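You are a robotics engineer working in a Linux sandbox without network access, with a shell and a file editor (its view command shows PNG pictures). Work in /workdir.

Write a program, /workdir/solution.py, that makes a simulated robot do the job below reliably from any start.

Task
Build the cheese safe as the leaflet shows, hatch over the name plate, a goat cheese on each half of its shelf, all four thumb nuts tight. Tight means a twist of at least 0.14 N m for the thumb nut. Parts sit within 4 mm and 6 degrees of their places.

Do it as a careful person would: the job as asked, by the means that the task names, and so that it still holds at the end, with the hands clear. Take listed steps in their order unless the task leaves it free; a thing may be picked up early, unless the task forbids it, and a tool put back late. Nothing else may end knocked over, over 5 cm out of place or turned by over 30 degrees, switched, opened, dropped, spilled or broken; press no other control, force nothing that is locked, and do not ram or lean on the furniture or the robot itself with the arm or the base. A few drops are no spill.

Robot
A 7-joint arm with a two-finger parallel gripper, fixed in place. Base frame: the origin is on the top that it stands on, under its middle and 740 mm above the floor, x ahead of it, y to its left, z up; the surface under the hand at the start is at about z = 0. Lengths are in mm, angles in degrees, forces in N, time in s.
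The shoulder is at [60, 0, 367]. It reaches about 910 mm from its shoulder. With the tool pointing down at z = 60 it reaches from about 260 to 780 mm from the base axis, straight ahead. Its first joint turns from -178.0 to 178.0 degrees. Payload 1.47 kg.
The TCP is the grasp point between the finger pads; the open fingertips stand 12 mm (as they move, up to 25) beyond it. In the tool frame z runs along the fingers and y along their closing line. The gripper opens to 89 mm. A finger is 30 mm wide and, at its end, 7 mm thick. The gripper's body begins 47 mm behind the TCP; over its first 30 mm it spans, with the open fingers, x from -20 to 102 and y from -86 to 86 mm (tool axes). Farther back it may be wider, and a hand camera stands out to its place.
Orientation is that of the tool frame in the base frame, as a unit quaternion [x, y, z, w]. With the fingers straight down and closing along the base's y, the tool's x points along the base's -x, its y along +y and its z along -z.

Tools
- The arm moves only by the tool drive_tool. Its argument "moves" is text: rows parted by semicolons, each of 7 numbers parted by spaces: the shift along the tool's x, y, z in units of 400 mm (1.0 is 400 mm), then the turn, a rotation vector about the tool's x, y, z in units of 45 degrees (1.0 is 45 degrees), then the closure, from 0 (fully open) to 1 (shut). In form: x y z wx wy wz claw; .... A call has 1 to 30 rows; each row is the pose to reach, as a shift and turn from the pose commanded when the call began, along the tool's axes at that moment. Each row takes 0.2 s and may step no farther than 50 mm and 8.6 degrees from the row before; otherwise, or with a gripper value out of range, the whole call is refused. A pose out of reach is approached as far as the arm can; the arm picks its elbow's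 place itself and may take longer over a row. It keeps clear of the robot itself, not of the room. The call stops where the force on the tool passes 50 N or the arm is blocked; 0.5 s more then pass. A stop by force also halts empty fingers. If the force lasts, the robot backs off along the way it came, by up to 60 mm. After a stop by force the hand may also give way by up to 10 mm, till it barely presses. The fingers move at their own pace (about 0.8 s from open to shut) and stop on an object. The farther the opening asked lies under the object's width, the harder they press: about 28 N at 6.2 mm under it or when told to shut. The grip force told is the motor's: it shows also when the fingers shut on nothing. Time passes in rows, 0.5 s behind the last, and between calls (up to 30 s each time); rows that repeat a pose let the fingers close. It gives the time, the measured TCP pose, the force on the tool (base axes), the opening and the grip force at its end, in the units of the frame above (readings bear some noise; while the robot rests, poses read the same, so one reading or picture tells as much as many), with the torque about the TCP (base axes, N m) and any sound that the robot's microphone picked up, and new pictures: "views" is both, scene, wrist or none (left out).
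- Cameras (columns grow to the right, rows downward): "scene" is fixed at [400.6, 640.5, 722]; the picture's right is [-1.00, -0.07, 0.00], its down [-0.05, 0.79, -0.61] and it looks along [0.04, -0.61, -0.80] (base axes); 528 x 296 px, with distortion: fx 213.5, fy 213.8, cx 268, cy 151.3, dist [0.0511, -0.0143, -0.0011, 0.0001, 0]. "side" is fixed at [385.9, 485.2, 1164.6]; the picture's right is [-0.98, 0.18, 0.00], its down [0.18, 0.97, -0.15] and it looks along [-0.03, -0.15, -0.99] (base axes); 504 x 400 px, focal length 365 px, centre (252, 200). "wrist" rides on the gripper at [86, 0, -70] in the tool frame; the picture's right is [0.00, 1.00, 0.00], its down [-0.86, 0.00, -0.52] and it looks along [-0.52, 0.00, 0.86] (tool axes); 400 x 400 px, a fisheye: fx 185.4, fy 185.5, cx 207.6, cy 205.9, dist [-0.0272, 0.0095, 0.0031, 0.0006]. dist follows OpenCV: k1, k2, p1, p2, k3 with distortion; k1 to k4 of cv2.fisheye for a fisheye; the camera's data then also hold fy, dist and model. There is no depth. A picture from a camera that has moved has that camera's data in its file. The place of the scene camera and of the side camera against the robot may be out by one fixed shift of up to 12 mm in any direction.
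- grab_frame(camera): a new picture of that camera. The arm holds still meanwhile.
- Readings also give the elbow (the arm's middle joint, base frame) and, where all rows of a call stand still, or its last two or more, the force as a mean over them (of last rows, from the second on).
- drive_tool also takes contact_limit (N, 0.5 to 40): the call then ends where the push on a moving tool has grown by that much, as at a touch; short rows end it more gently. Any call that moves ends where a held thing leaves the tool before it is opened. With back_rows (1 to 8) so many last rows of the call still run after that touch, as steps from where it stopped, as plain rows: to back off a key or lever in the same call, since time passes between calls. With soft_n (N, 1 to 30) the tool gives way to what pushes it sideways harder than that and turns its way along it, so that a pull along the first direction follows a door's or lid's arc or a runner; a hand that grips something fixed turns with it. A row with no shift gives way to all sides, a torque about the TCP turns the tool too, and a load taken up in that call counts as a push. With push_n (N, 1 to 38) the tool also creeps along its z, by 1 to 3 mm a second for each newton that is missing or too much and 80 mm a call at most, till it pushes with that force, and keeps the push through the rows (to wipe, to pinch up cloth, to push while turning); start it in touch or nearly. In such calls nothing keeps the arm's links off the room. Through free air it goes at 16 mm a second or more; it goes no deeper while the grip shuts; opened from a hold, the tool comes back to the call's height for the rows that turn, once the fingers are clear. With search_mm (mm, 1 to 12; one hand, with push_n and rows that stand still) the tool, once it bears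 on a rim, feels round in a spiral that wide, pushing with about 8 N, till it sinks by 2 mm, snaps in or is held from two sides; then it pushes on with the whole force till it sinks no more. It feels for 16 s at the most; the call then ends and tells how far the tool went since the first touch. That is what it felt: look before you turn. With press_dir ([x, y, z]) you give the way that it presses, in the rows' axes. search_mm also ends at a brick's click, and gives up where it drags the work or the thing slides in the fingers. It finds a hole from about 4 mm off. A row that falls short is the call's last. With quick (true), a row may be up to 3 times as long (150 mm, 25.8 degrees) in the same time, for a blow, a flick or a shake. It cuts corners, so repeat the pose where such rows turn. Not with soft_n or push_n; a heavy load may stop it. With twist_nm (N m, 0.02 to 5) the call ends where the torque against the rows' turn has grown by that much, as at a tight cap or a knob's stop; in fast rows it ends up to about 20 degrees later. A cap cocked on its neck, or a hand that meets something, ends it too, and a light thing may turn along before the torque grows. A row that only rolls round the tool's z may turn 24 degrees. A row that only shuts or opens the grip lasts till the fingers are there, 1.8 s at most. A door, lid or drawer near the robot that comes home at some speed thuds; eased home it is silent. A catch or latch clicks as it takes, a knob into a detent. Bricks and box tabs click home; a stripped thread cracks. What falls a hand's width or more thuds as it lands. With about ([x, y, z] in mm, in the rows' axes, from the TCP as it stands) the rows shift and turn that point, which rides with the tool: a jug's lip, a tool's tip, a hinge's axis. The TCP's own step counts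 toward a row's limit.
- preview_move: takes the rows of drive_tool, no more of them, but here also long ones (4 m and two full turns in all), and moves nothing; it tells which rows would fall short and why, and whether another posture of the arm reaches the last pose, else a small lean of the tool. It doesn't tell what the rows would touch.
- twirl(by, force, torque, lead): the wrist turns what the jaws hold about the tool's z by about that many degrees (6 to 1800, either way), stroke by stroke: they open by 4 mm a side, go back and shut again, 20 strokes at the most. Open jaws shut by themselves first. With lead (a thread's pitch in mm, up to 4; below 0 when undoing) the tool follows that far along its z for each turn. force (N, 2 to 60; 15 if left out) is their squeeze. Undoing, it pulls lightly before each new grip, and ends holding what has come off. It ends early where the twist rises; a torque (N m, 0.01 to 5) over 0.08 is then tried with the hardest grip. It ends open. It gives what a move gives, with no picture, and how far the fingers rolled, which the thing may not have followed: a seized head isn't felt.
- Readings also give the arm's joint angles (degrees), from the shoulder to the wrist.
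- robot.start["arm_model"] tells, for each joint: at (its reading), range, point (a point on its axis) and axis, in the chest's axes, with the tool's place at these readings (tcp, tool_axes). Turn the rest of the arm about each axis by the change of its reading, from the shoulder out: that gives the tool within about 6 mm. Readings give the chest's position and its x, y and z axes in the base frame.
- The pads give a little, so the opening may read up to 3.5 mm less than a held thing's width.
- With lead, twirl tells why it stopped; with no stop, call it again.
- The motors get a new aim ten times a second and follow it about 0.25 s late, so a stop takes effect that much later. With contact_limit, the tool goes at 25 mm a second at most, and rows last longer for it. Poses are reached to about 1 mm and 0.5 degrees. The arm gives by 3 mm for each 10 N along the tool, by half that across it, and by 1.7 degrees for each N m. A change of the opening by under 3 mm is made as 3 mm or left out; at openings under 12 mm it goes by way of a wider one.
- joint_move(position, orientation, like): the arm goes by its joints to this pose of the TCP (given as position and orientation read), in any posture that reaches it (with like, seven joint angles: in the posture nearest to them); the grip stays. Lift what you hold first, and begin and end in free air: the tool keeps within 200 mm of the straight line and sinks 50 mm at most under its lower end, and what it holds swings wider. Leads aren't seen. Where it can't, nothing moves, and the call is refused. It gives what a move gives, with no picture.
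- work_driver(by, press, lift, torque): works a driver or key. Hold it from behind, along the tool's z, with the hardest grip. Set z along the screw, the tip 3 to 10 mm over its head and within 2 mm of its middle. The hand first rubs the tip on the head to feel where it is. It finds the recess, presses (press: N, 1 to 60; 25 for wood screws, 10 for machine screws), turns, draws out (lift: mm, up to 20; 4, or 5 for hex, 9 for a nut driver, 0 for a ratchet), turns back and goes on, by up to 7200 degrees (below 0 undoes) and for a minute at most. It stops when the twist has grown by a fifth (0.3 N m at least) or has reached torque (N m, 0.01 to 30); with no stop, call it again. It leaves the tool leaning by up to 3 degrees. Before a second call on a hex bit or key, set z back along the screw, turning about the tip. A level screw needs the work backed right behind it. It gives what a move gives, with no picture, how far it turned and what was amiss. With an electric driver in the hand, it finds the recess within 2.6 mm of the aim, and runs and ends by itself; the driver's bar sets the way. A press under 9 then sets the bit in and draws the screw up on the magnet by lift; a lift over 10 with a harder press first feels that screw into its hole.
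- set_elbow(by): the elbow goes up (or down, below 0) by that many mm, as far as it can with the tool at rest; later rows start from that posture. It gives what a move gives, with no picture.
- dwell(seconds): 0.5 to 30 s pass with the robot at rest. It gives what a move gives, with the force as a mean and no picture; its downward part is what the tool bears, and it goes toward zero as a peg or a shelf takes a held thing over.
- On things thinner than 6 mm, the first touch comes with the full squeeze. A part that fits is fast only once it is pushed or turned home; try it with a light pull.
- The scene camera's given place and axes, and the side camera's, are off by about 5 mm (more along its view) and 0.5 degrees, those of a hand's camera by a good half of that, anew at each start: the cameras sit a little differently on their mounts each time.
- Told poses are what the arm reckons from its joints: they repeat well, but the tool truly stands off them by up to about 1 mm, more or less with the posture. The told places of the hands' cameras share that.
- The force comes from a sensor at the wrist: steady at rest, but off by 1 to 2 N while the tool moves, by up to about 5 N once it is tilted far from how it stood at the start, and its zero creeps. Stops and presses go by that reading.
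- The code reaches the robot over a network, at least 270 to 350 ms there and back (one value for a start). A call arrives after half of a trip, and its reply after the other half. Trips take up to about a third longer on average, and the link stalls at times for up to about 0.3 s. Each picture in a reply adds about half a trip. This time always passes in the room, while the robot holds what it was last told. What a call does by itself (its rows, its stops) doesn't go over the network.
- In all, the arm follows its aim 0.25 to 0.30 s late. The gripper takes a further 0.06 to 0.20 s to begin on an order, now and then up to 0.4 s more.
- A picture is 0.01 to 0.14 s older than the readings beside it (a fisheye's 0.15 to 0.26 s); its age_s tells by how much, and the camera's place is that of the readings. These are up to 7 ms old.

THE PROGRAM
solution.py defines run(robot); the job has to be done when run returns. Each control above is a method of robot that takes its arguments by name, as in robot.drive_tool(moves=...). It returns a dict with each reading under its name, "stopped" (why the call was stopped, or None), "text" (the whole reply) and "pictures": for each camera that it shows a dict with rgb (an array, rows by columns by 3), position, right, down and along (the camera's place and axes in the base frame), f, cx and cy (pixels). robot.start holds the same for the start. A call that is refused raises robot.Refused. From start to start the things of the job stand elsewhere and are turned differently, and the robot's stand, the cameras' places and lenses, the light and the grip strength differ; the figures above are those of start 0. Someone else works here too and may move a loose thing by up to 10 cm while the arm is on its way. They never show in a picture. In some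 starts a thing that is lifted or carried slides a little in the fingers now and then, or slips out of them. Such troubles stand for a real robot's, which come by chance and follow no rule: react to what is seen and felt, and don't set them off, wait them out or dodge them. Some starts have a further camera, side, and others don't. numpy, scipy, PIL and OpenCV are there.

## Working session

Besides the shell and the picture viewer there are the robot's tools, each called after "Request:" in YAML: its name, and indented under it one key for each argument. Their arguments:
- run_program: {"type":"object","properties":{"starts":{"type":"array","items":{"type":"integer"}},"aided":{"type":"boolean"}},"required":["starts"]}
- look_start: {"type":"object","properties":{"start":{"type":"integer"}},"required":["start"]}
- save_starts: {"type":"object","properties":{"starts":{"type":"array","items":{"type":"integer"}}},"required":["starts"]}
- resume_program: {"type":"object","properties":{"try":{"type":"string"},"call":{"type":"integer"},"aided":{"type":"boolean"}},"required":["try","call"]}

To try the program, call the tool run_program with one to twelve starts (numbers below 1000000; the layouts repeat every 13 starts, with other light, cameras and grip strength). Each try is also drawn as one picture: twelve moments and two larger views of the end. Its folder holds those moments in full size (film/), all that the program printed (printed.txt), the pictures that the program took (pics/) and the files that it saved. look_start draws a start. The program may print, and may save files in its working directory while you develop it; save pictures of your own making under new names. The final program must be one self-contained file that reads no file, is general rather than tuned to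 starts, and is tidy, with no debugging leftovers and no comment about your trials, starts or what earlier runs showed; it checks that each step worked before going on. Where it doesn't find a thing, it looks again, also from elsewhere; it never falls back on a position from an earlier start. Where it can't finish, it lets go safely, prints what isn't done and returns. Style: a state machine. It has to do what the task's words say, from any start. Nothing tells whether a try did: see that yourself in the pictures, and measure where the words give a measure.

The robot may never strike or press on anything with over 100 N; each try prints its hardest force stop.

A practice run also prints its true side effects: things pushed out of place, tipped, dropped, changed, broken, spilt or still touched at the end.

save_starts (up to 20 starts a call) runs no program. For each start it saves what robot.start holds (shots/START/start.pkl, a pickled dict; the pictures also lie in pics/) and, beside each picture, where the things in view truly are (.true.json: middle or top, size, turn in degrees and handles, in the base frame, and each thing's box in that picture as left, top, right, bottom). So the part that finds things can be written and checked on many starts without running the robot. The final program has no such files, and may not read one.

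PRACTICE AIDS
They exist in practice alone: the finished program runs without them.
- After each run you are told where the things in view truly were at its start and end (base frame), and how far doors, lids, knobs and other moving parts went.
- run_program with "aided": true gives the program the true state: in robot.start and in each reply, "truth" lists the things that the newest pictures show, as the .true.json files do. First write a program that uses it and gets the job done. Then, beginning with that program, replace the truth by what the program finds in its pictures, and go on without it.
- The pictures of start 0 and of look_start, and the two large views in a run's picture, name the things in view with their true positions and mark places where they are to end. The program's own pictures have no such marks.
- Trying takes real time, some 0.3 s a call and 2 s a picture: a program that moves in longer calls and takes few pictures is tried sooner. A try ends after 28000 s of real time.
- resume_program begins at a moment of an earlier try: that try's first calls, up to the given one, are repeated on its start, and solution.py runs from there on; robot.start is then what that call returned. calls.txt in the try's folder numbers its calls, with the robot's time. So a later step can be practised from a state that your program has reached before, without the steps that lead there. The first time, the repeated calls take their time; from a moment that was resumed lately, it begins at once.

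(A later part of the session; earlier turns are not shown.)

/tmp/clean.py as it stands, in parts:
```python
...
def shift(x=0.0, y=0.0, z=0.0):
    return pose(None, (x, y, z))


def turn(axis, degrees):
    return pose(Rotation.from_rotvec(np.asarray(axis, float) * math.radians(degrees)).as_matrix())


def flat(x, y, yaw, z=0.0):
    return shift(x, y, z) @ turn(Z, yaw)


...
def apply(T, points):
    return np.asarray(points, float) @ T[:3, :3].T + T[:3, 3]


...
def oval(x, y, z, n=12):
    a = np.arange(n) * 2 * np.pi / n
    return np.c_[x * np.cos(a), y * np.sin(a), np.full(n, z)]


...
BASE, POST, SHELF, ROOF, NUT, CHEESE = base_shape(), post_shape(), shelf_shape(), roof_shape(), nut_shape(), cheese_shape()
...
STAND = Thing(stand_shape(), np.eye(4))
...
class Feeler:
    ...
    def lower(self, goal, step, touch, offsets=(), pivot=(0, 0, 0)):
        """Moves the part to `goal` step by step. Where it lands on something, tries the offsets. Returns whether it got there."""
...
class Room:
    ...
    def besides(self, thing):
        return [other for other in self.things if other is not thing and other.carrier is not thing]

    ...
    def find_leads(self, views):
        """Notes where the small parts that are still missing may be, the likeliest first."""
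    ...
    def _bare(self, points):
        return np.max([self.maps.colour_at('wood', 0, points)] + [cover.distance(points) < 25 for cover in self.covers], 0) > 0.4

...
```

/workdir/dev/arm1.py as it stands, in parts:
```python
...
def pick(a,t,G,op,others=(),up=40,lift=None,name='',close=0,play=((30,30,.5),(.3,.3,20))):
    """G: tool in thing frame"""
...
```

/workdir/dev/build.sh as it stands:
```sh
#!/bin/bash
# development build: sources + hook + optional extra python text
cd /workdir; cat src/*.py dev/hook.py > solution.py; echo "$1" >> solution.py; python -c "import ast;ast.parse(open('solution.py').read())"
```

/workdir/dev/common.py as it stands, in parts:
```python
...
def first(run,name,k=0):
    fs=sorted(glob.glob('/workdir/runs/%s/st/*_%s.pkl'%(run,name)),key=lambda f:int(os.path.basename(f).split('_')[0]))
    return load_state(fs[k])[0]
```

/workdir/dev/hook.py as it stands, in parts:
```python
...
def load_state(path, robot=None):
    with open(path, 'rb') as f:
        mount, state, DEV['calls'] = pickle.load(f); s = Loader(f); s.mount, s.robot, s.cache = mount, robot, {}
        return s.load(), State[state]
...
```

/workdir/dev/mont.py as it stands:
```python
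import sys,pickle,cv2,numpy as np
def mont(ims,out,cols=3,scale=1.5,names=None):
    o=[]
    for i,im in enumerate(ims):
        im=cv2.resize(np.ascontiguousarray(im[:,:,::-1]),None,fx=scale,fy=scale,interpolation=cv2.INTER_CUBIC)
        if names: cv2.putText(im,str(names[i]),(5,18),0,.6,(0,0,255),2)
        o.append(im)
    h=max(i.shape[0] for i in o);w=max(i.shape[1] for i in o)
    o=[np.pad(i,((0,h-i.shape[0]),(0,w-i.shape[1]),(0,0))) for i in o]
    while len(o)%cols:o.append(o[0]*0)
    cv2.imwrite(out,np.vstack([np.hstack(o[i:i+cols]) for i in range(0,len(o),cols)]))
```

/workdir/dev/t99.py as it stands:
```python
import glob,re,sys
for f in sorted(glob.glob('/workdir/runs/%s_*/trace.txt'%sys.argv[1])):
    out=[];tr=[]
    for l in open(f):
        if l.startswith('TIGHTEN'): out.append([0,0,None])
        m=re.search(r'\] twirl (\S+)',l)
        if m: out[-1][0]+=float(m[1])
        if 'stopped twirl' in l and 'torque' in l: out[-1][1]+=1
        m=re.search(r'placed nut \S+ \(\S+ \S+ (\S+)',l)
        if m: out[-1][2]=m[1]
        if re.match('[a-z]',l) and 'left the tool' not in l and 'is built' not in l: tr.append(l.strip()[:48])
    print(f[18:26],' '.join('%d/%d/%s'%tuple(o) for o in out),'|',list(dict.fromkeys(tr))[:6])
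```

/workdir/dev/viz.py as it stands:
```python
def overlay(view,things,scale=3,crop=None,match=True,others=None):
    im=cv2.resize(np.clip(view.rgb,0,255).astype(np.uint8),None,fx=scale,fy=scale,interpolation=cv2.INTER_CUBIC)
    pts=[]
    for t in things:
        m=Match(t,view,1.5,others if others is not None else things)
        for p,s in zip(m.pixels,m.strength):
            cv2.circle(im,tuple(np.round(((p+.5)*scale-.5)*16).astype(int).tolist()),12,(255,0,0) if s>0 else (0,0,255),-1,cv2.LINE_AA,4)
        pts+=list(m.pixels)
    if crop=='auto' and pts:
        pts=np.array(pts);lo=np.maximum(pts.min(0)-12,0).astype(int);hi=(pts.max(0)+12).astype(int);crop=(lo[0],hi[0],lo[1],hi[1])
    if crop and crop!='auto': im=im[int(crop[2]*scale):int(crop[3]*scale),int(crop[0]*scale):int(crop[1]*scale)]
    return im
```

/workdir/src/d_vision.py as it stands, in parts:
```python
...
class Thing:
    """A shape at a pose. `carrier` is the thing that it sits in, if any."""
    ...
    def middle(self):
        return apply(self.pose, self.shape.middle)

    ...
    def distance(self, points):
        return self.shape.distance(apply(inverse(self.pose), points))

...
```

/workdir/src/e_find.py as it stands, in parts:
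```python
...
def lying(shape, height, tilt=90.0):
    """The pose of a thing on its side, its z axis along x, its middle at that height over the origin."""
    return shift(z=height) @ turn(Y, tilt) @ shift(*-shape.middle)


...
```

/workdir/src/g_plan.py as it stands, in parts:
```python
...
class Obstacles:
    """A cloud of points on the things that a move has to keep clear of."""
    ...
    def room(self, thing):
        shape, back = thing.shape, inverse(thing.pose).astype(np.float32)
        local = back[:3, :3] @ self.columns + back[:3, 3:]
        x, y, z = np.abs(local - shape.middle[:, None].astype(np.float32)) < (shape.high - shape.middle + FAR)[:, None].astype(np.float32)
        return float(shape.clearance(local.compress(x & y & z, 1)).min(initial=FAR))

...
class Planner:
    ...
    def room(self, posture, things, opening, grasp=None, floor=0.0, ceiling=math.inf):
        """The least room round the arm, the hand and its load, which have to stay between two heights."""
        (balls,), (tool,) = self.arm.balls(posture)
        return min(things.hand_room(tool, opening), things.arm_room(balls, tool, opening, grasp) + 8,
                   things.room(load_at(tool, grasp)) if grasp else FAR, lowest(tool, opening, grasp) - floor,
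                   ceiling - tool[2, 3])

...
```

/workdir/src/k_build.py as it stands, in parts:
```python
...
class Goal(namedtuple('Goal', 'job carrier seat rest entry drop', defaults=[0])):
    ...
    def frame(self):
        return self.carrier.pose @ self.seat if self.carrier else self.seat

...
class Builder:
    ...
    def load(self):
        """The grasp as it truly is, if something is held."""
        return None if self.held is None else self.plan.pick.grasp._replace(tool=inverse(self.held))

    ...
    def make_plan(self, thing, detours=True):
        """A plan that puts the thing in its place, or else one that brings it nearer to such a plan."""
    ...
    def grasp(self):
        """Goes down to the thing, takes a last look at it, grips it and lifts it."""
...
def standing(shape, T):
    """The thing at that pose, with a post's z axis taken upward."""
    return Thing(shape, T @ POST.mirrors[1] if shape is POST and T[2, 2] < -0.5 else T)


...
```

```bash
cd /workdir; grep -n "twirl\|nut at\|pull\|TIGHTEN" runs/031_start110/trace.txt | sed -n '10,48p' | cut -c1-150; python - <<'EOF'
import pickle
L=pickle.load(open('/workdir/runs/031_start110/log.pkl','rb'))[0]
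T=[l for l in L if l[1]=='twirl']
for c,n,k,d in T[3:14]: print(c,k['by'],k['torque'],d.get('fingers rolled'),d['position'][2],d['finger_force'],(d['stopped'] or '')[:50],[x for x in d['text'].split('\n') if 'twirl' in x.lower() or 'why' in x.lower()][:1])
EOF
```

```text
400:  [1601] twirl 1 (20.2 17 -22 118 7.9 46.4 84.6) (-1.2 -0.5 -0.5 0.08 -0.22 0) -0.23
428:  [1680] pull 3.7 -0.11
429:  [1708] nut at True 6.22 (-0.43 1.62 3.64) (0 0) (-0.21 0.19) 40 290
430:  [1717] pull 1 -1.56
431:TIGHTEN call 1719 t 2841 cpu 174
432:  [1720] twirl 1070 (0.7 -4.9 15.3 143.6 2.2 41.9 155) (-0.7 -0.7 -0.4 0.12 -0.14 0.02) 4.18
433:  [1722] stopped twirl the twist at the wrist rose to the torque asked for
434:  [1722] twirl 772 (8.8 -4.3 7.3 143.5 0.7 41.7 -13.7) (-1 -0.6 -0.2 0.12 -0.19 0.02) 3.13
435:  [1724] twirl 180 (8.2 -4.6 7.9 143.8 0.9 41.4 -5) (-1 -1 -0.2 0.17 -0.2 0.02) 0.68
436:  [1726] twirl 180 (7.5 -4.4 8.5 143.6 1.2 41.6 6) (-0.7 -0.6 -0.1 0.11 -0.14 0) 0.59
437:  [1728] twirl 180 (7.3 -4.5 8.8 144 0.9 41.1 14.5) (-0.6 -0.6 -0.2 0.11 -0.14 0.01) 0.89
438:  [1730] twirl 180 (7.3 -4.2 8.6 143.5 1.4 41.7 13.9) (-0.9 -0.5 -0.2 0.11 -0.17 0.01) 0.29
439:  [1732] twirl 180 (6.9 -4.2 9.1 143.8 1.6 41.2 26.7) (-0.8 -0.4 -0.4 0.1 -0.16 0.03) 1.09
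440:  [1734] stopped twirl the twist at the wrist rose to the torque asked for
441:  [1734] twirl 21 (5.9 -4.5 10.1 144.1 1.6 40.8 47.5) (-0.8 -0.9 -0.7 0.17 -0.17 0.01) -0.25
477:  [1824] pull 3.7 0.35
478:  [1853] nut at True 4.99 (-2.25 0.81 2.66) (0 0) (-0.42 0.07) 10 320
479:  [1862] pull 1 -1.53
480:TIGHTEN call 1864 t 3364 cpu 188
481:  [1865] twirl 1070 (-1.7 4.3 -11.8 133.4 -0.1 42.1 156.6) (-0.5 -0.4 0 0.09 -0.1 0.02) 3.16
482:  [1867] twirl 802 (-6.1 4.3 -7.2 134 -1.3 40.7 25.3) (-0.6 -0.6 -0.1 0.14 -0.12 0.03) 2.67
483:  [1869] stopped twirl it turns too hard, or the strokes slip, at about 0.19 N m
484:  [1869] twirl 90 (-1.7 4.6 -11.9 133.5 0.4 41.8 133.4) (-0.2 -0.6 -0.5 0.13 -0.07 0.03) 0.06
485:  [1871] stopped twirl the twist at the wrist rose to the torque asked for
486:  [1871] twirl 1 (-8.9 4.8 -4.7 133.1 -0.1 42.1 -29.4) (-0.3 -0.5 -0.3 0.11 -0.09 0.04) 0.32
487:  [1873] twirl 180 (-0.4 5.1 -13.2 133 1.2 42.2 149.1) (-0.1 -0.2 -0.2 0.07 -0.07 0.02) 0.91
488:  [1875] twirl 180 (-0.2 5.1 -13.4 132.9 1.1 42.3 149.1) (-0.6 -1 -0.4 0.2 -0.13 0.03) 0.3
489:  [1877] twirl 180 (0 5.3 -13.6 132.8 1.5 42.4 148.6) (-0.5 -0.8 -0.4 0.17 -0.13 0.01) 0.6
490:  [1879] twirl 180 (0.1 5.2 -13.9 132.9 1.6 42.5 148.2) (-0.4 -0.9 -0.5 0.16 -0.1 0.03) -0.21
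491:  [1881] twirl 180 (0.3 5.1 -14.1 133.1 1.7 42.1 149.5) (-0.1 -0.7 -0.3 0.15 -0.06 0.03) 0.7
492:  [1883] twirl 180 (0.3 5.1 -14.1 132.9 1.8 42.4 149.3) (-0.2 -0.8 -0.3 0.16 -0.08 0.02) -0.11
493:  [1885] twirl 180 (0.3 5.3 -14.1 132.8 1.8 42.3 149.2) (-0.6 -0.6 -0.7 0.13 -0.13 0.02) 0.59
494:  [1887] twirl 180 (0.4 5.2 -14.1 132.9 1.5 42.4 149.7) (-0.6 -1.1 -0.5 0.2 -0.14 0.03) -0.11
495:  [1889] twirl 180 (0.3 5.3 -14.1 132.9 1.7 42.3 149.5) (-0.6 -1 -0.4 0.17 -0.13 0.01) 0.99
496:  [1891] stopped twirl the twist at the wrist rose to the torque asked for
497:  [1891] twirl 1 (-8.3 5 -5.4 133 0.4 42.3 -26.2) (-0.2 -0.8 -0.5 0.13 -0.04 0.01) 0.2
525:  [1987] pull 3.7 -0.52
526:  [2014] nut at True 7.62 (1.66 4.98 4.44) (0 0) (-0.17 0.35) 150 185
527:  [2023] pull 1 -2.15
1601 180 0.2 1.0 206.6 0.0 the twist at the wrist rose to the torque asked fo []
1720 1800 0.2 1070.0 208.1 0.1  []
1722 1800 0.2 772.0 206.2 0.1 the twist at the wrist rose to the torque asked fo []
1724 180 0.2 180.0 206.5 0.0  []
1726 180 0.2 180.0 206.1 0.2  []
1728 180 0.2 180.0 205.3 0.0  []
1730 180 0.2 180.0 205.4 0.0  []
1732 180 0.2 180.0 204.1 0.0  []
1734 180 0.2 21.0 205.1 0.0 the twist at the wrist rose to the torque asked fo []
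1865 1800 0.2 1070.0 208.3 0.0  []
1867 1800 0.2 802.0 205.8 0.0  []
```

```bash
cd /workdir; cat > dev/drop.py <<'EOF'
# how often can a part that has slipped and come to rest somewhere be planned for?
exec(open('/workdir/dev/common.py').read())
def note(*a): pass
def stage(run,shape):
    import re
    L=open('/workdir/runs/%s/trace.txt'%run).read().split('\n')
    C=[int(m[1]) for l in L if (m:=re.match(r'  \[(\d+)\] plan %s '%shape.name,l))]
    if shape is NUT: C=[c for c in C if c>1000]
    return C
def chain(b,th):
    out=[]
    for k in range(5):
        p=b.make_plan(th)
        if not p: return out+['NONE']
        out.append('job' if p.goal.job else 'drag' if not p.pick.grasp.firm else 'move')
        if p.goal.job: return out
        th.pose=standing(th.shape,p.goal.frame@p.goal.rest).pose
    return out+['LOOP']
def sample(b,th,rng):
    others=[STAND]+b.room.besides(th);O=Obstacles(others);sh=th.shape
    for _ in range(500):
        xy=th.middle[:2]+rng.normal(0,70,2);yaw=rng.uniform(0,360);u=rng.uniform()
        rest=lying(sh,sh.high[0]) if u<.85 else lying(sh,sh.high[2]/2,180 if sh is NUT else 0)
        t=Thing(sh,flat(*xy,yaw)@rest)
        if O.room(t)<1 or any(o.distance(t.middle)<0 for o in others) or b.room._bare(t.middle+oval(12,12,0)).mean()<.3: continue
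        if sh is NUT and u<.5:
            d=apply(turn(Z,yaw+90),X)
            for i in range(50):
                n=Thing(sh,shift(*3*d)@t.pose)
                if O.room(n)<.5 or b.room._bare(n.middle+oval(12,12,0)).mean()<.2: break
                t=n
        return t.pose,O.room(t)
def trial(run,shape,seed):
    rng=np.random.default_rng(seed);C=stage(run,shape);c=C[rng.integers(len(C))]
    b=load_state('/workdir/runs/%s/st/%d_GRASP.pkl'%(run,c))[0];th=b.thing
    return b,th,rng,c
if __name__=='__main__' and sys.argv[0].endswith('drop.py'):
    shape=globals()[sys.argv[1]]
    for s in sys.argv[3:]:
        run='031_start'+s;b,th,rng,c=trial(run,shape,int(s));home=th.pose
        for i in range(int(sys.argv[2])):
            th.pose=home;T,room=sample(b,th,rng);th.pose=T;t=time.time();m=th.middle.round();r=chain(b,th)
            print(s,c,i,m,'up%.0f'%T[2,2],'room %.0f'%room,' '.join(r),'%.0fs'%(time.time()-t),flush=True)
            if r[-1]!='job': pickle.dump((run,c,T),open('/tmp/drop_%s_%s_%d.pkl'%(shape.name,s,i),'wb'))
EOF
export OMP_NUM_THREADS=1; (python dev/drop.py NUT 6 100 102 104 106 108 110 > /tmp/n1.txt 2>&1 &); (python dev/drop.py NUT 6 101 103 105 107 109 > /tmp/n2.txt 2>&1 &); sleep 560; cat /tmp/n1.txt /tmp/n2.txt | cut -c1-100
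```

```text
100 1715 0 [  80. -385.   14.] up-1 room 60 move move job 33s
100 1715 1 [ 135. -391.   10.] up0 room 48 move move job 23s
100 1715 2 [ 137. -283.   10.] up0 room 51 move move job 22s
100 1715 3 [  59. -407.   14.] up-1 room 60 move move job 70s
100 1715 4 [ -38. -456.   14.] up-1 room 60 move move job 23s
100 1715 5 [ -64. -446.   10.] up0 room 60 move job 4s
102 1577 0 [ 690. -173.   10.] up0 room 60 move job 2s
102 1577 1 [ 599. -243.   14.] up-1 room 60 move move job 13s
102 1577 2 [ 687. -108.   10.] up0 room 60 move job 3s
102 1577 3 [ 496. -266.   14.] up-1 room 60 move move job 42s
102 1577 4 [ 476. -187.   14.] up-1 room 35 move move job 35s
102 1577 5 [ 564. -337.   10.] up0 room 49 move move job 15s
104 1631 0 [533. 202.  10.] up0 room 45 move job 2s
104 1631 1 [605. 293.  10.] up0 room 60 move job 3s
104 1631 2 [569. 213.   9.] up0 room 60 move move job 11s
104 1631 3 [647.  44.  10.] up0 room 8 move move job 17s
104 1631 4 [620. 207.   9.] up0 room 60 move move job 17s
104 1631 5 [576.  96.  14.] up-1 room 60 move move job 15s
106 1731 0 [ 486. -139.   10.] up0 room 1 move move job 7s
106 1731 1 [ 562. -179.   10.] up0 room 60 move move job 10s
106 1731 2 [ 459. -319.   10.] up0 room 2 move move job 6s
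106 1731 3 [ 596. -254.    9.] up0 room 60 move move job 14s
106 1731 4 [ 489. -153.   10.] up0 room 13 move move job 10s
106 1731 5 [ 611. -305.   14.] up-1 room 60 move move job 30s
108 1367 0 [354. 389.   9.] up0 room 35 move job 2s
108 1367 1 [624. 356.  10.] up0 room 10 move move job 17s
108 1367 2 [498. 293.  10.] up0 room 2 move move job 19s
108 1367 3 [497. 295.  10.] up0 room 3 drag move job 12s
108 1367 4 [567. 357.  10.] up0 room 17 move job 2s
108 1367 5 [517. 384.   9.] up0 room 1 move move job 21s
110 1742 0 [630. 229.  10.] up0 room 60 move job 2s
110 1742 1 [435. 153.  10.] up0 room 3 NONE 1s
110 1742 2 [606. 146.  10.] up0 room 3 move move job 10s
110 1742 3 [561. 228.  10.] up0 room 60 move job 3s
110 1742 4 [592. 266.  10.] up0 room 60 move move job 15s
101 1546 0 [617. 265.  14.] up-1 room 60 move move job 17s
101 1546 1 [642.  83.  10.] up0 room 2 move move job 12s
101 1546 2 [583.  85.  10.] up0 room 1 drag move move job 40s
101 1546 3 [707. 121.   9.] up0 room 42 move job 3s
101 1546 4 [651. 159.  10.] up0 room 60 move job 3s
101 1546 5 [627. 179.  14.] up-1 room 60 move move job 26s
103 1645 0 [344. 136.  10.] up0 room 2 move move job 7s
103 1645 1 [626.  69.   9.] up0 room 1 move job 1s
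103 1645 2 [435. 211.  10.] up0 room 1 drag move job 8s
103 1645 3 [448. 134.  10.] up0 room 27 move job 2s
103 1645 4 [475. 233.  14.] up-1 room 11 move move job 5s
103 1645 5 [403. 175.  10.] up0 room 1 drag move job 7s
105 1918 0 [ 593. -170.    9.] up0 room 60 move job 3s
105 1918 1 [ 574. -155.   10.] up0 room 60 move job 4s
105 1918 2 [688. -99.  10.] up0 room 60 move job 3s
105 1918 3 [ 496. -311.   10.] up0 room 2 move move job 12s
105 1918 4 [ 343. -210.   10.] up0 room 2 move move job 17s
105 1918 5 [ 426. -197.   10.] up0 room 60 move move job 20s
107 1474 0 [245. 101.  10.] up0 room 1 drag move move job 43s
107 1474 1 [  8. 224.  10.] up0 room 52 move job 3s
107 1474 2 [133. 230.   9.] up0 room 2 NONE 1s
107 1474 3 [190.  92.  10.] up0 room 48 move move job 13s
107 1474 4 [ 93. 183.  10.] up0 room 51 NONE 1s
107 1474 5 [206.  -5.  10.] up0 room 1 NONE 1s
109 1795 0 [549. -37.  10.] up0 room 52 move job 7s
109 1795 1 [543.  -4.  10.] up0 room 50 move job 7s
109 1795 2 [547.   8.  10.] up0 room 51 move job 7s
109 1795 3 [493.  53.  10.] up0 room 2 drag move job 15s
109 1795 4 [563.  56.  10.] up0 room 60 move job 6s
109 1795 5 [557. 224.  10.] up0 room 60 move job 6s
```

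```bash
cd /workdir; export OMP_NUM_THREADS=1; (python dev/drop.py POST 6 100 102 104 106 108 110 > /tmp/n1.txt 2>&1 &); (python dev/drop.py POST 6 101 103 105 107 109 111 > /tmp/n2.txt 2>&1 &); for i in $(seq 56); do sleep 10; pgrep -f drop.py >/dev/null || break; done; cat /tmp/n1.txt /tmp/n2.txt | wc -l;  cat /tmp/n1.txt /tmp/n2.txt | grep -v " move job\| [0-9]* job" | cut -c1-100
```

```text
72
104 244 2 [176. 108.  15.] up0 room 6 NONE 1s
104 244 3 [168.  74.  15.] up0 room 13 NONE 1s
104 244 4 [168. 100.  15.] up0 room 4 NONE 1s
108 132 1 [-64. 251.  15.] up0 room 7 NONE 1s
108 132 3 [ -8. 303.  72.] up1 room 4 NONE 0s
108 132 4 [-81. 222.  15.] up0 room 40 NONE 3s
108 132 5 [-111.  214.   15.] up0 room 40 NONE 1s
107 126 1 [143. 120.  15.] up0 room 7 NONE 1s
107 126 2 [155. 181.  15.] up0 room 6 NONE 1s
109 245 1 [175. -70.  15.] up0 room 16 NONE 1s
109 245 2 [110.  22.  15.] up0 room 40 NONE 1s
109 245 3 [137.  23.  15.] up0 room 28 NONE 1s
109 245 4 [152.  48.  15.] up0 room 5 NONE 1s
111 129 2 [183.  27.  15.] up0 room 8 NONE 2s
```

```bash
cd /workdir; for r in 107 110; do grep -n -B7 -A1 "^insert: stopped" runs/031_start$r/trace.txt | grep -v "^[0-9]*-[A-Z]*ER\b" | cut -c1-120; done; grep -n -B5 -A8 "fingers met\|cannot swing" runs/031_start105/trace.txt | cut -c1-130; sed -n 42,62p runs/031_start109/trace.txt | cut -c1-130
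```

```text
67-CARRY call 184 t 316 cpu 61
68-  [187] in hand 0.85 (-1.22 -0 0.9 -0.07 0.74 -0.13) 30.1 (0.85 0.84 0.84 0.5 0.52 0.51 0.14 0.68 0.37)
69-  [187] carrier 0.78 (-0.48 -0.26 0.46 -0.07 0.1 -0.06)
70-  [189] in hand 0.86 (-1.33 -0 0.99 -0.09 0.76 -0.18) 30.1 (0.85 0.85 0.86 0.52 0.42 0.52 0.27 0.85 0.41)
71-  [189] carrier 0.82 (-0.48 -0.71 0.48 -0.07 -0.02 -0.13)
72-INSERT call 190 t 326 cpu 61
73-  [201] stopped drive_tool stopped in row 4: the force on the tool changed by as much as was asked; the commanded pos
74:insert: stopped in row 4: the force on the tool changed by as much as was asked; the commanded pose now lies on the r
76-CARRY call 204 t 349 cpu 61
77-  [206] in hand 0.84 (-1.72 -0 3.7 0.1 0.64 0.05) 30.1 (0.84 0.54 0.84 0.83 0.83 0.83 0.18 0.84 0.48)
78-  [206] carrier 0.82 (0.55 0.2 0.03 0.01 -0.09 0.12)
79-  [208] in hand 0.82 (-1.89 -0 3.83 0.13 0.69 0.24) 30.1 (0.82 0.82 0.82 0.5 0.38 0.49 0.32 0.82 0.48)
80-  [208] carrier 0.81 (-0.07 0.12 0.17 -0.07 0.03 0.05)
81-INSERT call 209 t 355 cpu 62
82-  [219] stopped drive_tool stopped in row 5: the force on the tool changed by as much as was asked; the commanded pos
83:insert: stopped in row 5: the force on the tool changed by as much as was asked; the commanded pose now lies on the r
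100-CARRY call 291 t 513 cpu 81
101-  [294] in hand 0.78 (-1.37 -0.28 1.14 0.27 0.9 0.52) 30.1 (0.78 0.67 0.78 0.56 0.42 0.53 0.28 0.58 0.44)
102-  [294] carrier 0.75 (-0.59 -0.22 -0.8 -0.03 0.02 0.08)
103-  [296] in hand 0.79 (-1.77 -0.04 1.39 -0.25 0.81 0.47) 30.1 (0.78 0.77 0.78 0.54 0.44 0.54 0.37 0.79 0.4)
104-  [296] carrier 0.76 (0.4 -0.71 -0.42 -0.07 -0.04 0.07)
105-INSERT call 297 t 523 cpu 81
106-  [308] stopped drive_tool stopped in row 3: the force on the tool changed by as much as was asked; the commanded po
107:insert: stopped in row 3: the force on the tool changed by as much as was asked; the commanded pose now lies on the 
39-  [144] refind post 0.9 (240.3 53.5 15.3) (0.5 90.7)
40-  [144] plan post None cost 11.0 (0 -32.67 142.64 -83.74 83.74 58.63) (209 19 16)
41-GRASP call 144 t 258 cpu 65
42-  [151] last look 0.89 (0.4 0.3)
43-  [153] stopped drive_tool stopped in row 9: the force on the tool changed by as much as was asked; the commanded pose now lies
44:grasp: the fingers met something at the post
45-RECOVER call 153 t 285 cpu 66
46-CHOOSE call 157 t 295 cpu 66
47-LOCATE call 157 t 295 cpu 69
48-  [164] refind post 0.83 (240.3 53.5 15.5) (0.2 0.8)
49-  [164] plan post None cost 10.1 (0 -33.39 148.15 -94.15 94.15 49.01) (209 19 16)
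50-GRASP call 164 t 309 cpu 75
51-  [170] last look 0.9 (0.3 0.4)
52-  [173] grip 29.9 27.5 (-0.4 -1.1 -0.6 -0.12 0 0.02)
--
56-LOCATE call 177 t 341 cpu 89
57-  [187] refind nut 0.82 (166.2 19.7 9.5) (1 3.3)
58-  [187] plan nut None cost 15.2 (-21.18 1.59 15.54 114.21 33.1 80.2) (165 88 10)
59-GRASP call 187 t 374 cpu 107
60-  [188] shun (-78.1 12.2 58.8 150.9 -1.8 61.9 -164.8) (17 20 -26 150 -158 -34 169) False
61:grasp: the arm cannot swing to where it is wanted
62-RECOVER call 188 t 393 cpu 115
63-CHOOSE call 189 t 402 cpu 115
64-LOCATE call 189 t 402 cpu 132
65-  [201] refind nut 0.81 (166 19.9 9.8) (0.6 2.4)
66-  [201] plan nut None cost 11.1 (-21.44 10.04 12.83 73.37 52.89 46.58) (180 -266 9)
67-GRASP call 201 t 441 cpu 154
68-  [211] last look 0.79 (0.6 0.4)
69-  [214] grip 29.3 27.9 (0 0.1 0.2 0 0.03 0)
  [129] grooves (2 2.46 -2.65 -1.75)
  [129] plan post back right post cost 3.7 (0 0 135 177.27 -0 -31.26) (175 -219 20)
GRASP call 129 t 227 cpu 59
  [136] last look 0.88 (0.5 0.9)
  [139] grip 30.1 27.2 (0 0.1 0.3 -0.03 0.01 0.01)
  [141] stopped drive_tool stopped in row 21: the arm was blocked (arm near the robot's body); the commanded pose is now the measu
grasp: stopped in row 21: the arm was blocked (arm near the robot's body); the commanded pose is now the measured one
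RECOVER call 141 t 254 cpu 59
  [143] stopped drive_tool stopped in row 5: the arm was blocked (arm near the robot's body); the commanded pose is now the measur
  [144] stopped drive_tool stopped in row 1: the arm was blocked (arm near the robot's body); the commanded pose is now the measur
recover: stopped in row 1: the arm was blocked (arm near the robot's body); the commanded pose is now the measured one
RECOVER call 144 t 257 cpu 59
CARRY call 147 t 262 cpu 59
  [148] refused (-89 -43 -1 147 7 94 23) (-68 -29 -1 138 7 90 20)
  [150] in hand 0.83 (-0.37 -0.07 -0.24 0.14 -0.32 -0.17) 30.1 (0.82 0.57 0.83 0.44 0.52 0.43 0.49 0.62 0.45)
  [150] carrier 0.84 (0.18 -0.07 -0.37 -0.07 -0.09 -0.12)
  [152] in hand 0.82 (-0.47 -0.06 -0.21 0.1 -0.22 -0.19) 30.1 (0.82 0.56 0.82 0.49 0.41 0.47 0.32 0.66 0.46)
  [152] carrier 0.85 (0 0.1 -0.26 0.06 -0.1 0.01)
INSERT call 153 t 269 cpu 60
  [179] rest True 1 (-0.3 0.2 3.2)
  [179] seat True height 1.0 (-1.16 -0.8 0.16 0.31 0 0) (-0.3 0.2 3.2)
```

```bash
cd /workdir; python - <<'EOF'
import pickle
for run,a,b in (('031_start107',194,204),('031_start107',214,220),('031_start107',228,242),('031_start110',302,309)):
    L=pickle.load(open('/workdir/runs/%s/log.pkl'%run,'rb'))[0]
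    print(run)
    for c,n,k,d in L:
        if a<=c<=b and n=='drive_tool': print(c,len(k['moves'].split(';')),k.get('contact_limit'),d['position'],d['force'],d['wrist_torque'],[round(x) for x in d['joint angles']] if c==b or d['stopped'] else '',(d['stopped'] or '')[15:20])
EOF
```

```text
031_start107
194 2 None [343.0, 69.3, 322.0] [0.6, -0.1, -0.8] [0.03, 0.08, 0.0]  
195 2 None [343.2, 69.3, 319.8] [0.3, -0.5, -1.2] [0.09, 0.04, 0.01]  
196 2 None [343.2, 69.2, 318.1] [-0.4, -0.6, 1.5] [-0.04, 0.15, -0.01]  
197 2 None [342.7, 69.1, 313.9] [0.9, -0.5, -0.5] [0.08, 0.13, 0.0]  
198 2 None [343.0, 69.0, 311.8] [0.2, -0.4, -0.9] [0.07, 0.02, 0.01]  
199 5 12 [342.8, 68.9, 287.5] [0.3, -0.6, -1.2] [0.03, 0.11, 0.0]  
200 5 12 [342.3, 69.1, 262.8] [0.2, -1.2, -1.0] [0.08, 0.06, -0.01]  
201 5 12 [342.4, 68.8, 253.6] [0.1, -0.8, -1.5] [0.03, 0.05, -0.02] [14, -30, 0, 157, 0, 54, -30] 4: th
202 1 None [342.5, 68.7, 253.5] [-2.3, -2.6, 0.4] [-0.07, 0.26, -0.01]  
203 8 8 [342.4, 69.1, 260.9] [-1.3, -2.5, -3.1] [-0.03, 0.1, -0.01]  
204 15 None [342.3, 69.3, 361.5] [0.6, -0.4, -0.9] [0.07, 0.09, -0.01] [14, -36, 0, 143, 0, 74, -30] 
031_start107
214 2 None [342.9, 69.6, 322.6] [0.4, -0.6, -0.9] [0.11, 0.06, 0.0]  
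215 2 None [343.1, 69.4, 320.4] [0.1, -0.8, 0.5] [0.02, 0.12, 0.0]  
216 2 None [342.7, 69.4, 316.4] [-0.2, -0.4, -0.9] [0.05, 0.01, -0.01]  
217 2 None [342.6, 69.3, 314.5] [0.0, -0.5, -1.0] [0.06, 0.03, 0.0]  
218 5 12 [342.7, 69.0, 289.6] [0.3, -0.5, -0.7] [0.09, 0.04, 0.0]  
219 5 12 [342.8, 69.1, 270.0] [-0.2, -0.3, -0.9] [0.06, -0.03, 0.0] [14, -32, 0, 156, 0, 57, -30] 5: th
220 1 None [342.9, 69.0, 270.2] [0.0, -0.4, -0.7] [0.06, 0.03, 0.0] [14, -32, 0, 156, 0, 57, -30] 
031_start107
228 1 None [341.8, 69.4, 333.0] [0.3, 0.0, -1.2] [0.01, 0.05, 0.0]  
229 2 None [342.0, 68.7, 330.3] [0.2, -0.2, -1.0] [0.05, 0.03, 0.0]  
230 2 None [342.1, 68.6, 327.7] [0.8, -0.1, -0.9] [0.03, 0.12, 0.0]  
231 2 None [342.4, 68.8, 325.4] [0.2, -0.5, -1.3] [0.09, 0.02, 0.0]  
232 2 None [342.5, 68.5, 322.6] [0.3, -0.5, -1.2] [0.09, 0.04, 0.0]  
233 2 None [342.1, 68.6, 319.7] [0.2, -0.2, -1.0] [0.02, 0.04, 0.0]  
234 2 None [342.1, 68.4, 316.8] [0.7, -0.9, -0.6] [0.12, 0.14, 0.0]  
235 2 None [342.3, 68.5, 314.2] [0.2, -0.6, -0.7] [0.05, 0.07, 0.0]  
236 5 12 [342.2, 68.5, 289.8] [0.0, -0.3, -1.2] [0.06, 0.0, -0.01]  
237 5 12 [342.1, 68.0, 265.3] [0.2, -0.8, -1.4] [0.08, 0.07, 0.0]  
238 5 12 [341.3, 68.4, 240.9] [0.1, -1.1, -1.4] [-0.07, 0.0, -0.01]  
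239 5 12 [341.6, 67.7, 218.0] [-3.2, -5.8, 2.8] [0.08, 0.1, 0.01]  
240 5 12 [341.5, 67.4, 192.8] [-0.6, -0.6, -0.4] [0.07, 0.03, 0.0]  
241 5 12 [341.2, 67.6, 167.8] [0.2, -0.8, -0.7] [0.14, 0.05, -0.01]  
242 1 None [341.0, 67.5, 166.5] [0.0, -0.3, -1.0] [0.06, 0.0, -0.01] [14, -17, -1, 165, 0, 32, -30] 
031_start110
302 2 None [489.6, -106.0, 319.2] [0.0, 0.3, -1.0] [-0.05, 0.0, -0.02]  
303 2 None [489.6, -105.6, 317.2] [-1.1, 0.2, 0.9] [0.0, 0.11, -0.01]  
304 2 None [489.9, -105.9, 317.1] [-1.1, 0.2, 4.9] [0.05, 0.21, -0.01]  
305 2 None [488.8, -105.6, 310.8] [0.0, 0.4, -0.4] [-0.07, -0.02, -0.02]  
306 5 12 [489.2, -105.4, 286.8] [-0.2, 0.3, -0.9] [-0.04, -0.03, -0.02]  
307 5 12 [488.9, -105.5, 262.5] [0.2, 0.1, -0.8] [0.01, 0.06, -0.02]  
308 5 12 [488.8, -105.0, 258.9] [-0.7, 0.3, -1.4] [-0.01, 0.04, -0.01] [-13, 0, -1, 129, 1, 52, 25] 3: th
309 1 None [488.8, -105.0, 259.0] [-0.5, 0.0, -1.2] [0.0, 0.06, -0.01] [-13, 0, -1, 129, 0, 52, 25] 
```

```bash
cd /workdir; cat > dev/t100.py <<'EOF'
exec(open('/workdir/dev/common.py').read())
def note(*a): pass
for s in sys.argv[1:]:
    run='031_start'+s;b=first(run,'INSPECT');known=first(run,'CHOOSE').room.things
    t=time.time();b.room.find_leads(b.views);out=[]
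    for sh in (POST,NUT):
        L=[l for l in b.room.leads if l.shape is sh]
        out.append(sorted(next((i for i,l in enumerate(L) if math.dist(l.middle,k.middle)<25),99) for k in known if k.shape is sh))
    print(s,out,'%.0fs'%(time.time()-t),flush=True)
EOF
export OMP_NUM_THREADS=1; (python dev/t100.py 100 101 102 103 104 105 > /tmp/n1.txt 2>&1; python dev/dry.py 12,3 >> /tmp/n1.txt 2>&1) & (python dev/t100.py 106 107 108 109 110 111 > /tmp/n2.txt 2>&1;  python dev/dry.py 8,5 >> /tmp/n2.txt 2>&1) ; wait; cat /tmp/n1.txt /tmp/n2.txt | cut -c1-420
```

```text
100 [[0, 1, 2, 3], [0, 1, 2, 3]] 32s
101 [[0, 1, 2, 3], [0, 1, 2, 3]] 32s
102 [[0, 1, 2, 3], [0, 1, 2, 3]] 33s
103 [[0, 1, 2, 3], [0, 1, 2, 3]] 29s
104 [[0, 1, 2, 3], [0, 1, 2, 3]] 28s
105 [[0, 1, 2, 3], [0, 1, 2, 3]] 35s
12 cpu 185 post2.7 post1.1 post1.1 >post2.7 post1.7 shor2.1 shor2.7 long3.1 shel2.4 chee3.3 chee2.5 shor0.2 shor0.4 >long2.2 long0.5 roof0.4 >nut4.4 >nut5.0 nut0.6 cent265 roll330 >nut4.4 >nut5.7 nut0.6 cent265 roll330 >nut4.4 >nut5.3 nut0.5 cent175 roll330 >nut3.7 nut1.1 cent295 roll330 hatc1.3 LEFT []
106 [[0, 1, 2, 3], [0, 1, 2, 3]] 32s
107 [[0, 1, 2, 3], [0, 1, 2, 3]] 33s
108 [[0, 1, 2, 3], [0, 1, 2, 3]] 31s
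109 [[0, 1, 2, 99], [0, 1, 2, 3]] 30s
110 [[0, 1, 2, 3], [0, 1, 2, 3]] 32s
111 [[0, 1, 2, 3], [0, 1, 2, 3]] 30s
8 cpu 138 post1.1 post1.2 post1.3 post2.9 shor2.3 shor2.7 long3.7 >shel6.9 shel2.9 chee2.0 chee2.3 shor0.3 shor0.3 >long1.5 long0.9 roof0.3 >nut4.3 >nut4.1 nut0.6 cent305 roll330 >nut4.8 nut0.8 cent215 roll330 >nut4.9 nut0.9 cent280 roll330 >nut6.2 nut2.2 cent280 roll335 hatc1.3 LEFT []
```

```bash
cd /workdir; grep -n "leads post\|^SURVEY\|refind post" runs/031_start109/trace.txt | head -10 | cut -c1-260; cat > /tmp/t.py <<'EOF'
exec(open('/workdir/dev/common.py').read())
b=first('031_start109','INSPECT');b.room.find_leads(b.views)
EOF
python /tmp/t.py | head -1 | cut -c1-260
```

```text
1:SURVEY call 0 t 0 cpu 0
10:  [62] leads post ((0.94 (190 -5 73)) (0.92 (94 -187 72)) (0.54 (289 -73 8)) (0.62 (-289 -621 9)) (0.71 (217 113 16)) (0.49 (427 -149 12)) (0.89 (246 67 78)))
14:  [69] refind post 0.83 (219.2 144.8 15.3) (151.1 89.8)
16:  [77] refind post 0.77 (93.4 -186.3 72.6) (1.2 0.2)
19:  [85] refind post 0.75 (245.4 65.6 78.6) (1.7 0.3)
22:  [90] refind post 0.81 (189.8 -5.5 73.1) (122.9 91.4)
41:  [129] refind post 0.76 (93.8 -186.3 72.7) (0.5 0.1)
69:  [190] refind post 0.77 (246.2 67.2 78.2) (2.3 1)
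89:  [245] refind post 0.76 (190.4 -5 71.6) (1.8 0.3)
110:  [307] refind post 0.87 (219 144.9 15.1) (0.4 178.9)
  [62] leads post ((0.94 (190 -5 73)) (0.92 (94 -187 72)) (0.54 (289 -73 8)) (0.62 (-289 -621 9)) (0.71 (217 113 16)) (0.49 (428 -149 12)) (0.89 (246 67 78)))
```

```bash
cd /workdir; python dev/final.py /tmp/clean.py; python dev/smoke.py > /tmp/smoke.txt 2>&1; tail -1 /tmp/smoke.txt; cp -r src /tmp/src_032; dev/build.sh "def STOP(b,state): return DEV['clock']>6000"
```

```text
undefined set()
unused {'pale', 'brassy'}
unused attributes set()
2561 lines, longest 160
[-12.96   0.     0.34   0.     3.25   0.  ] 30
```

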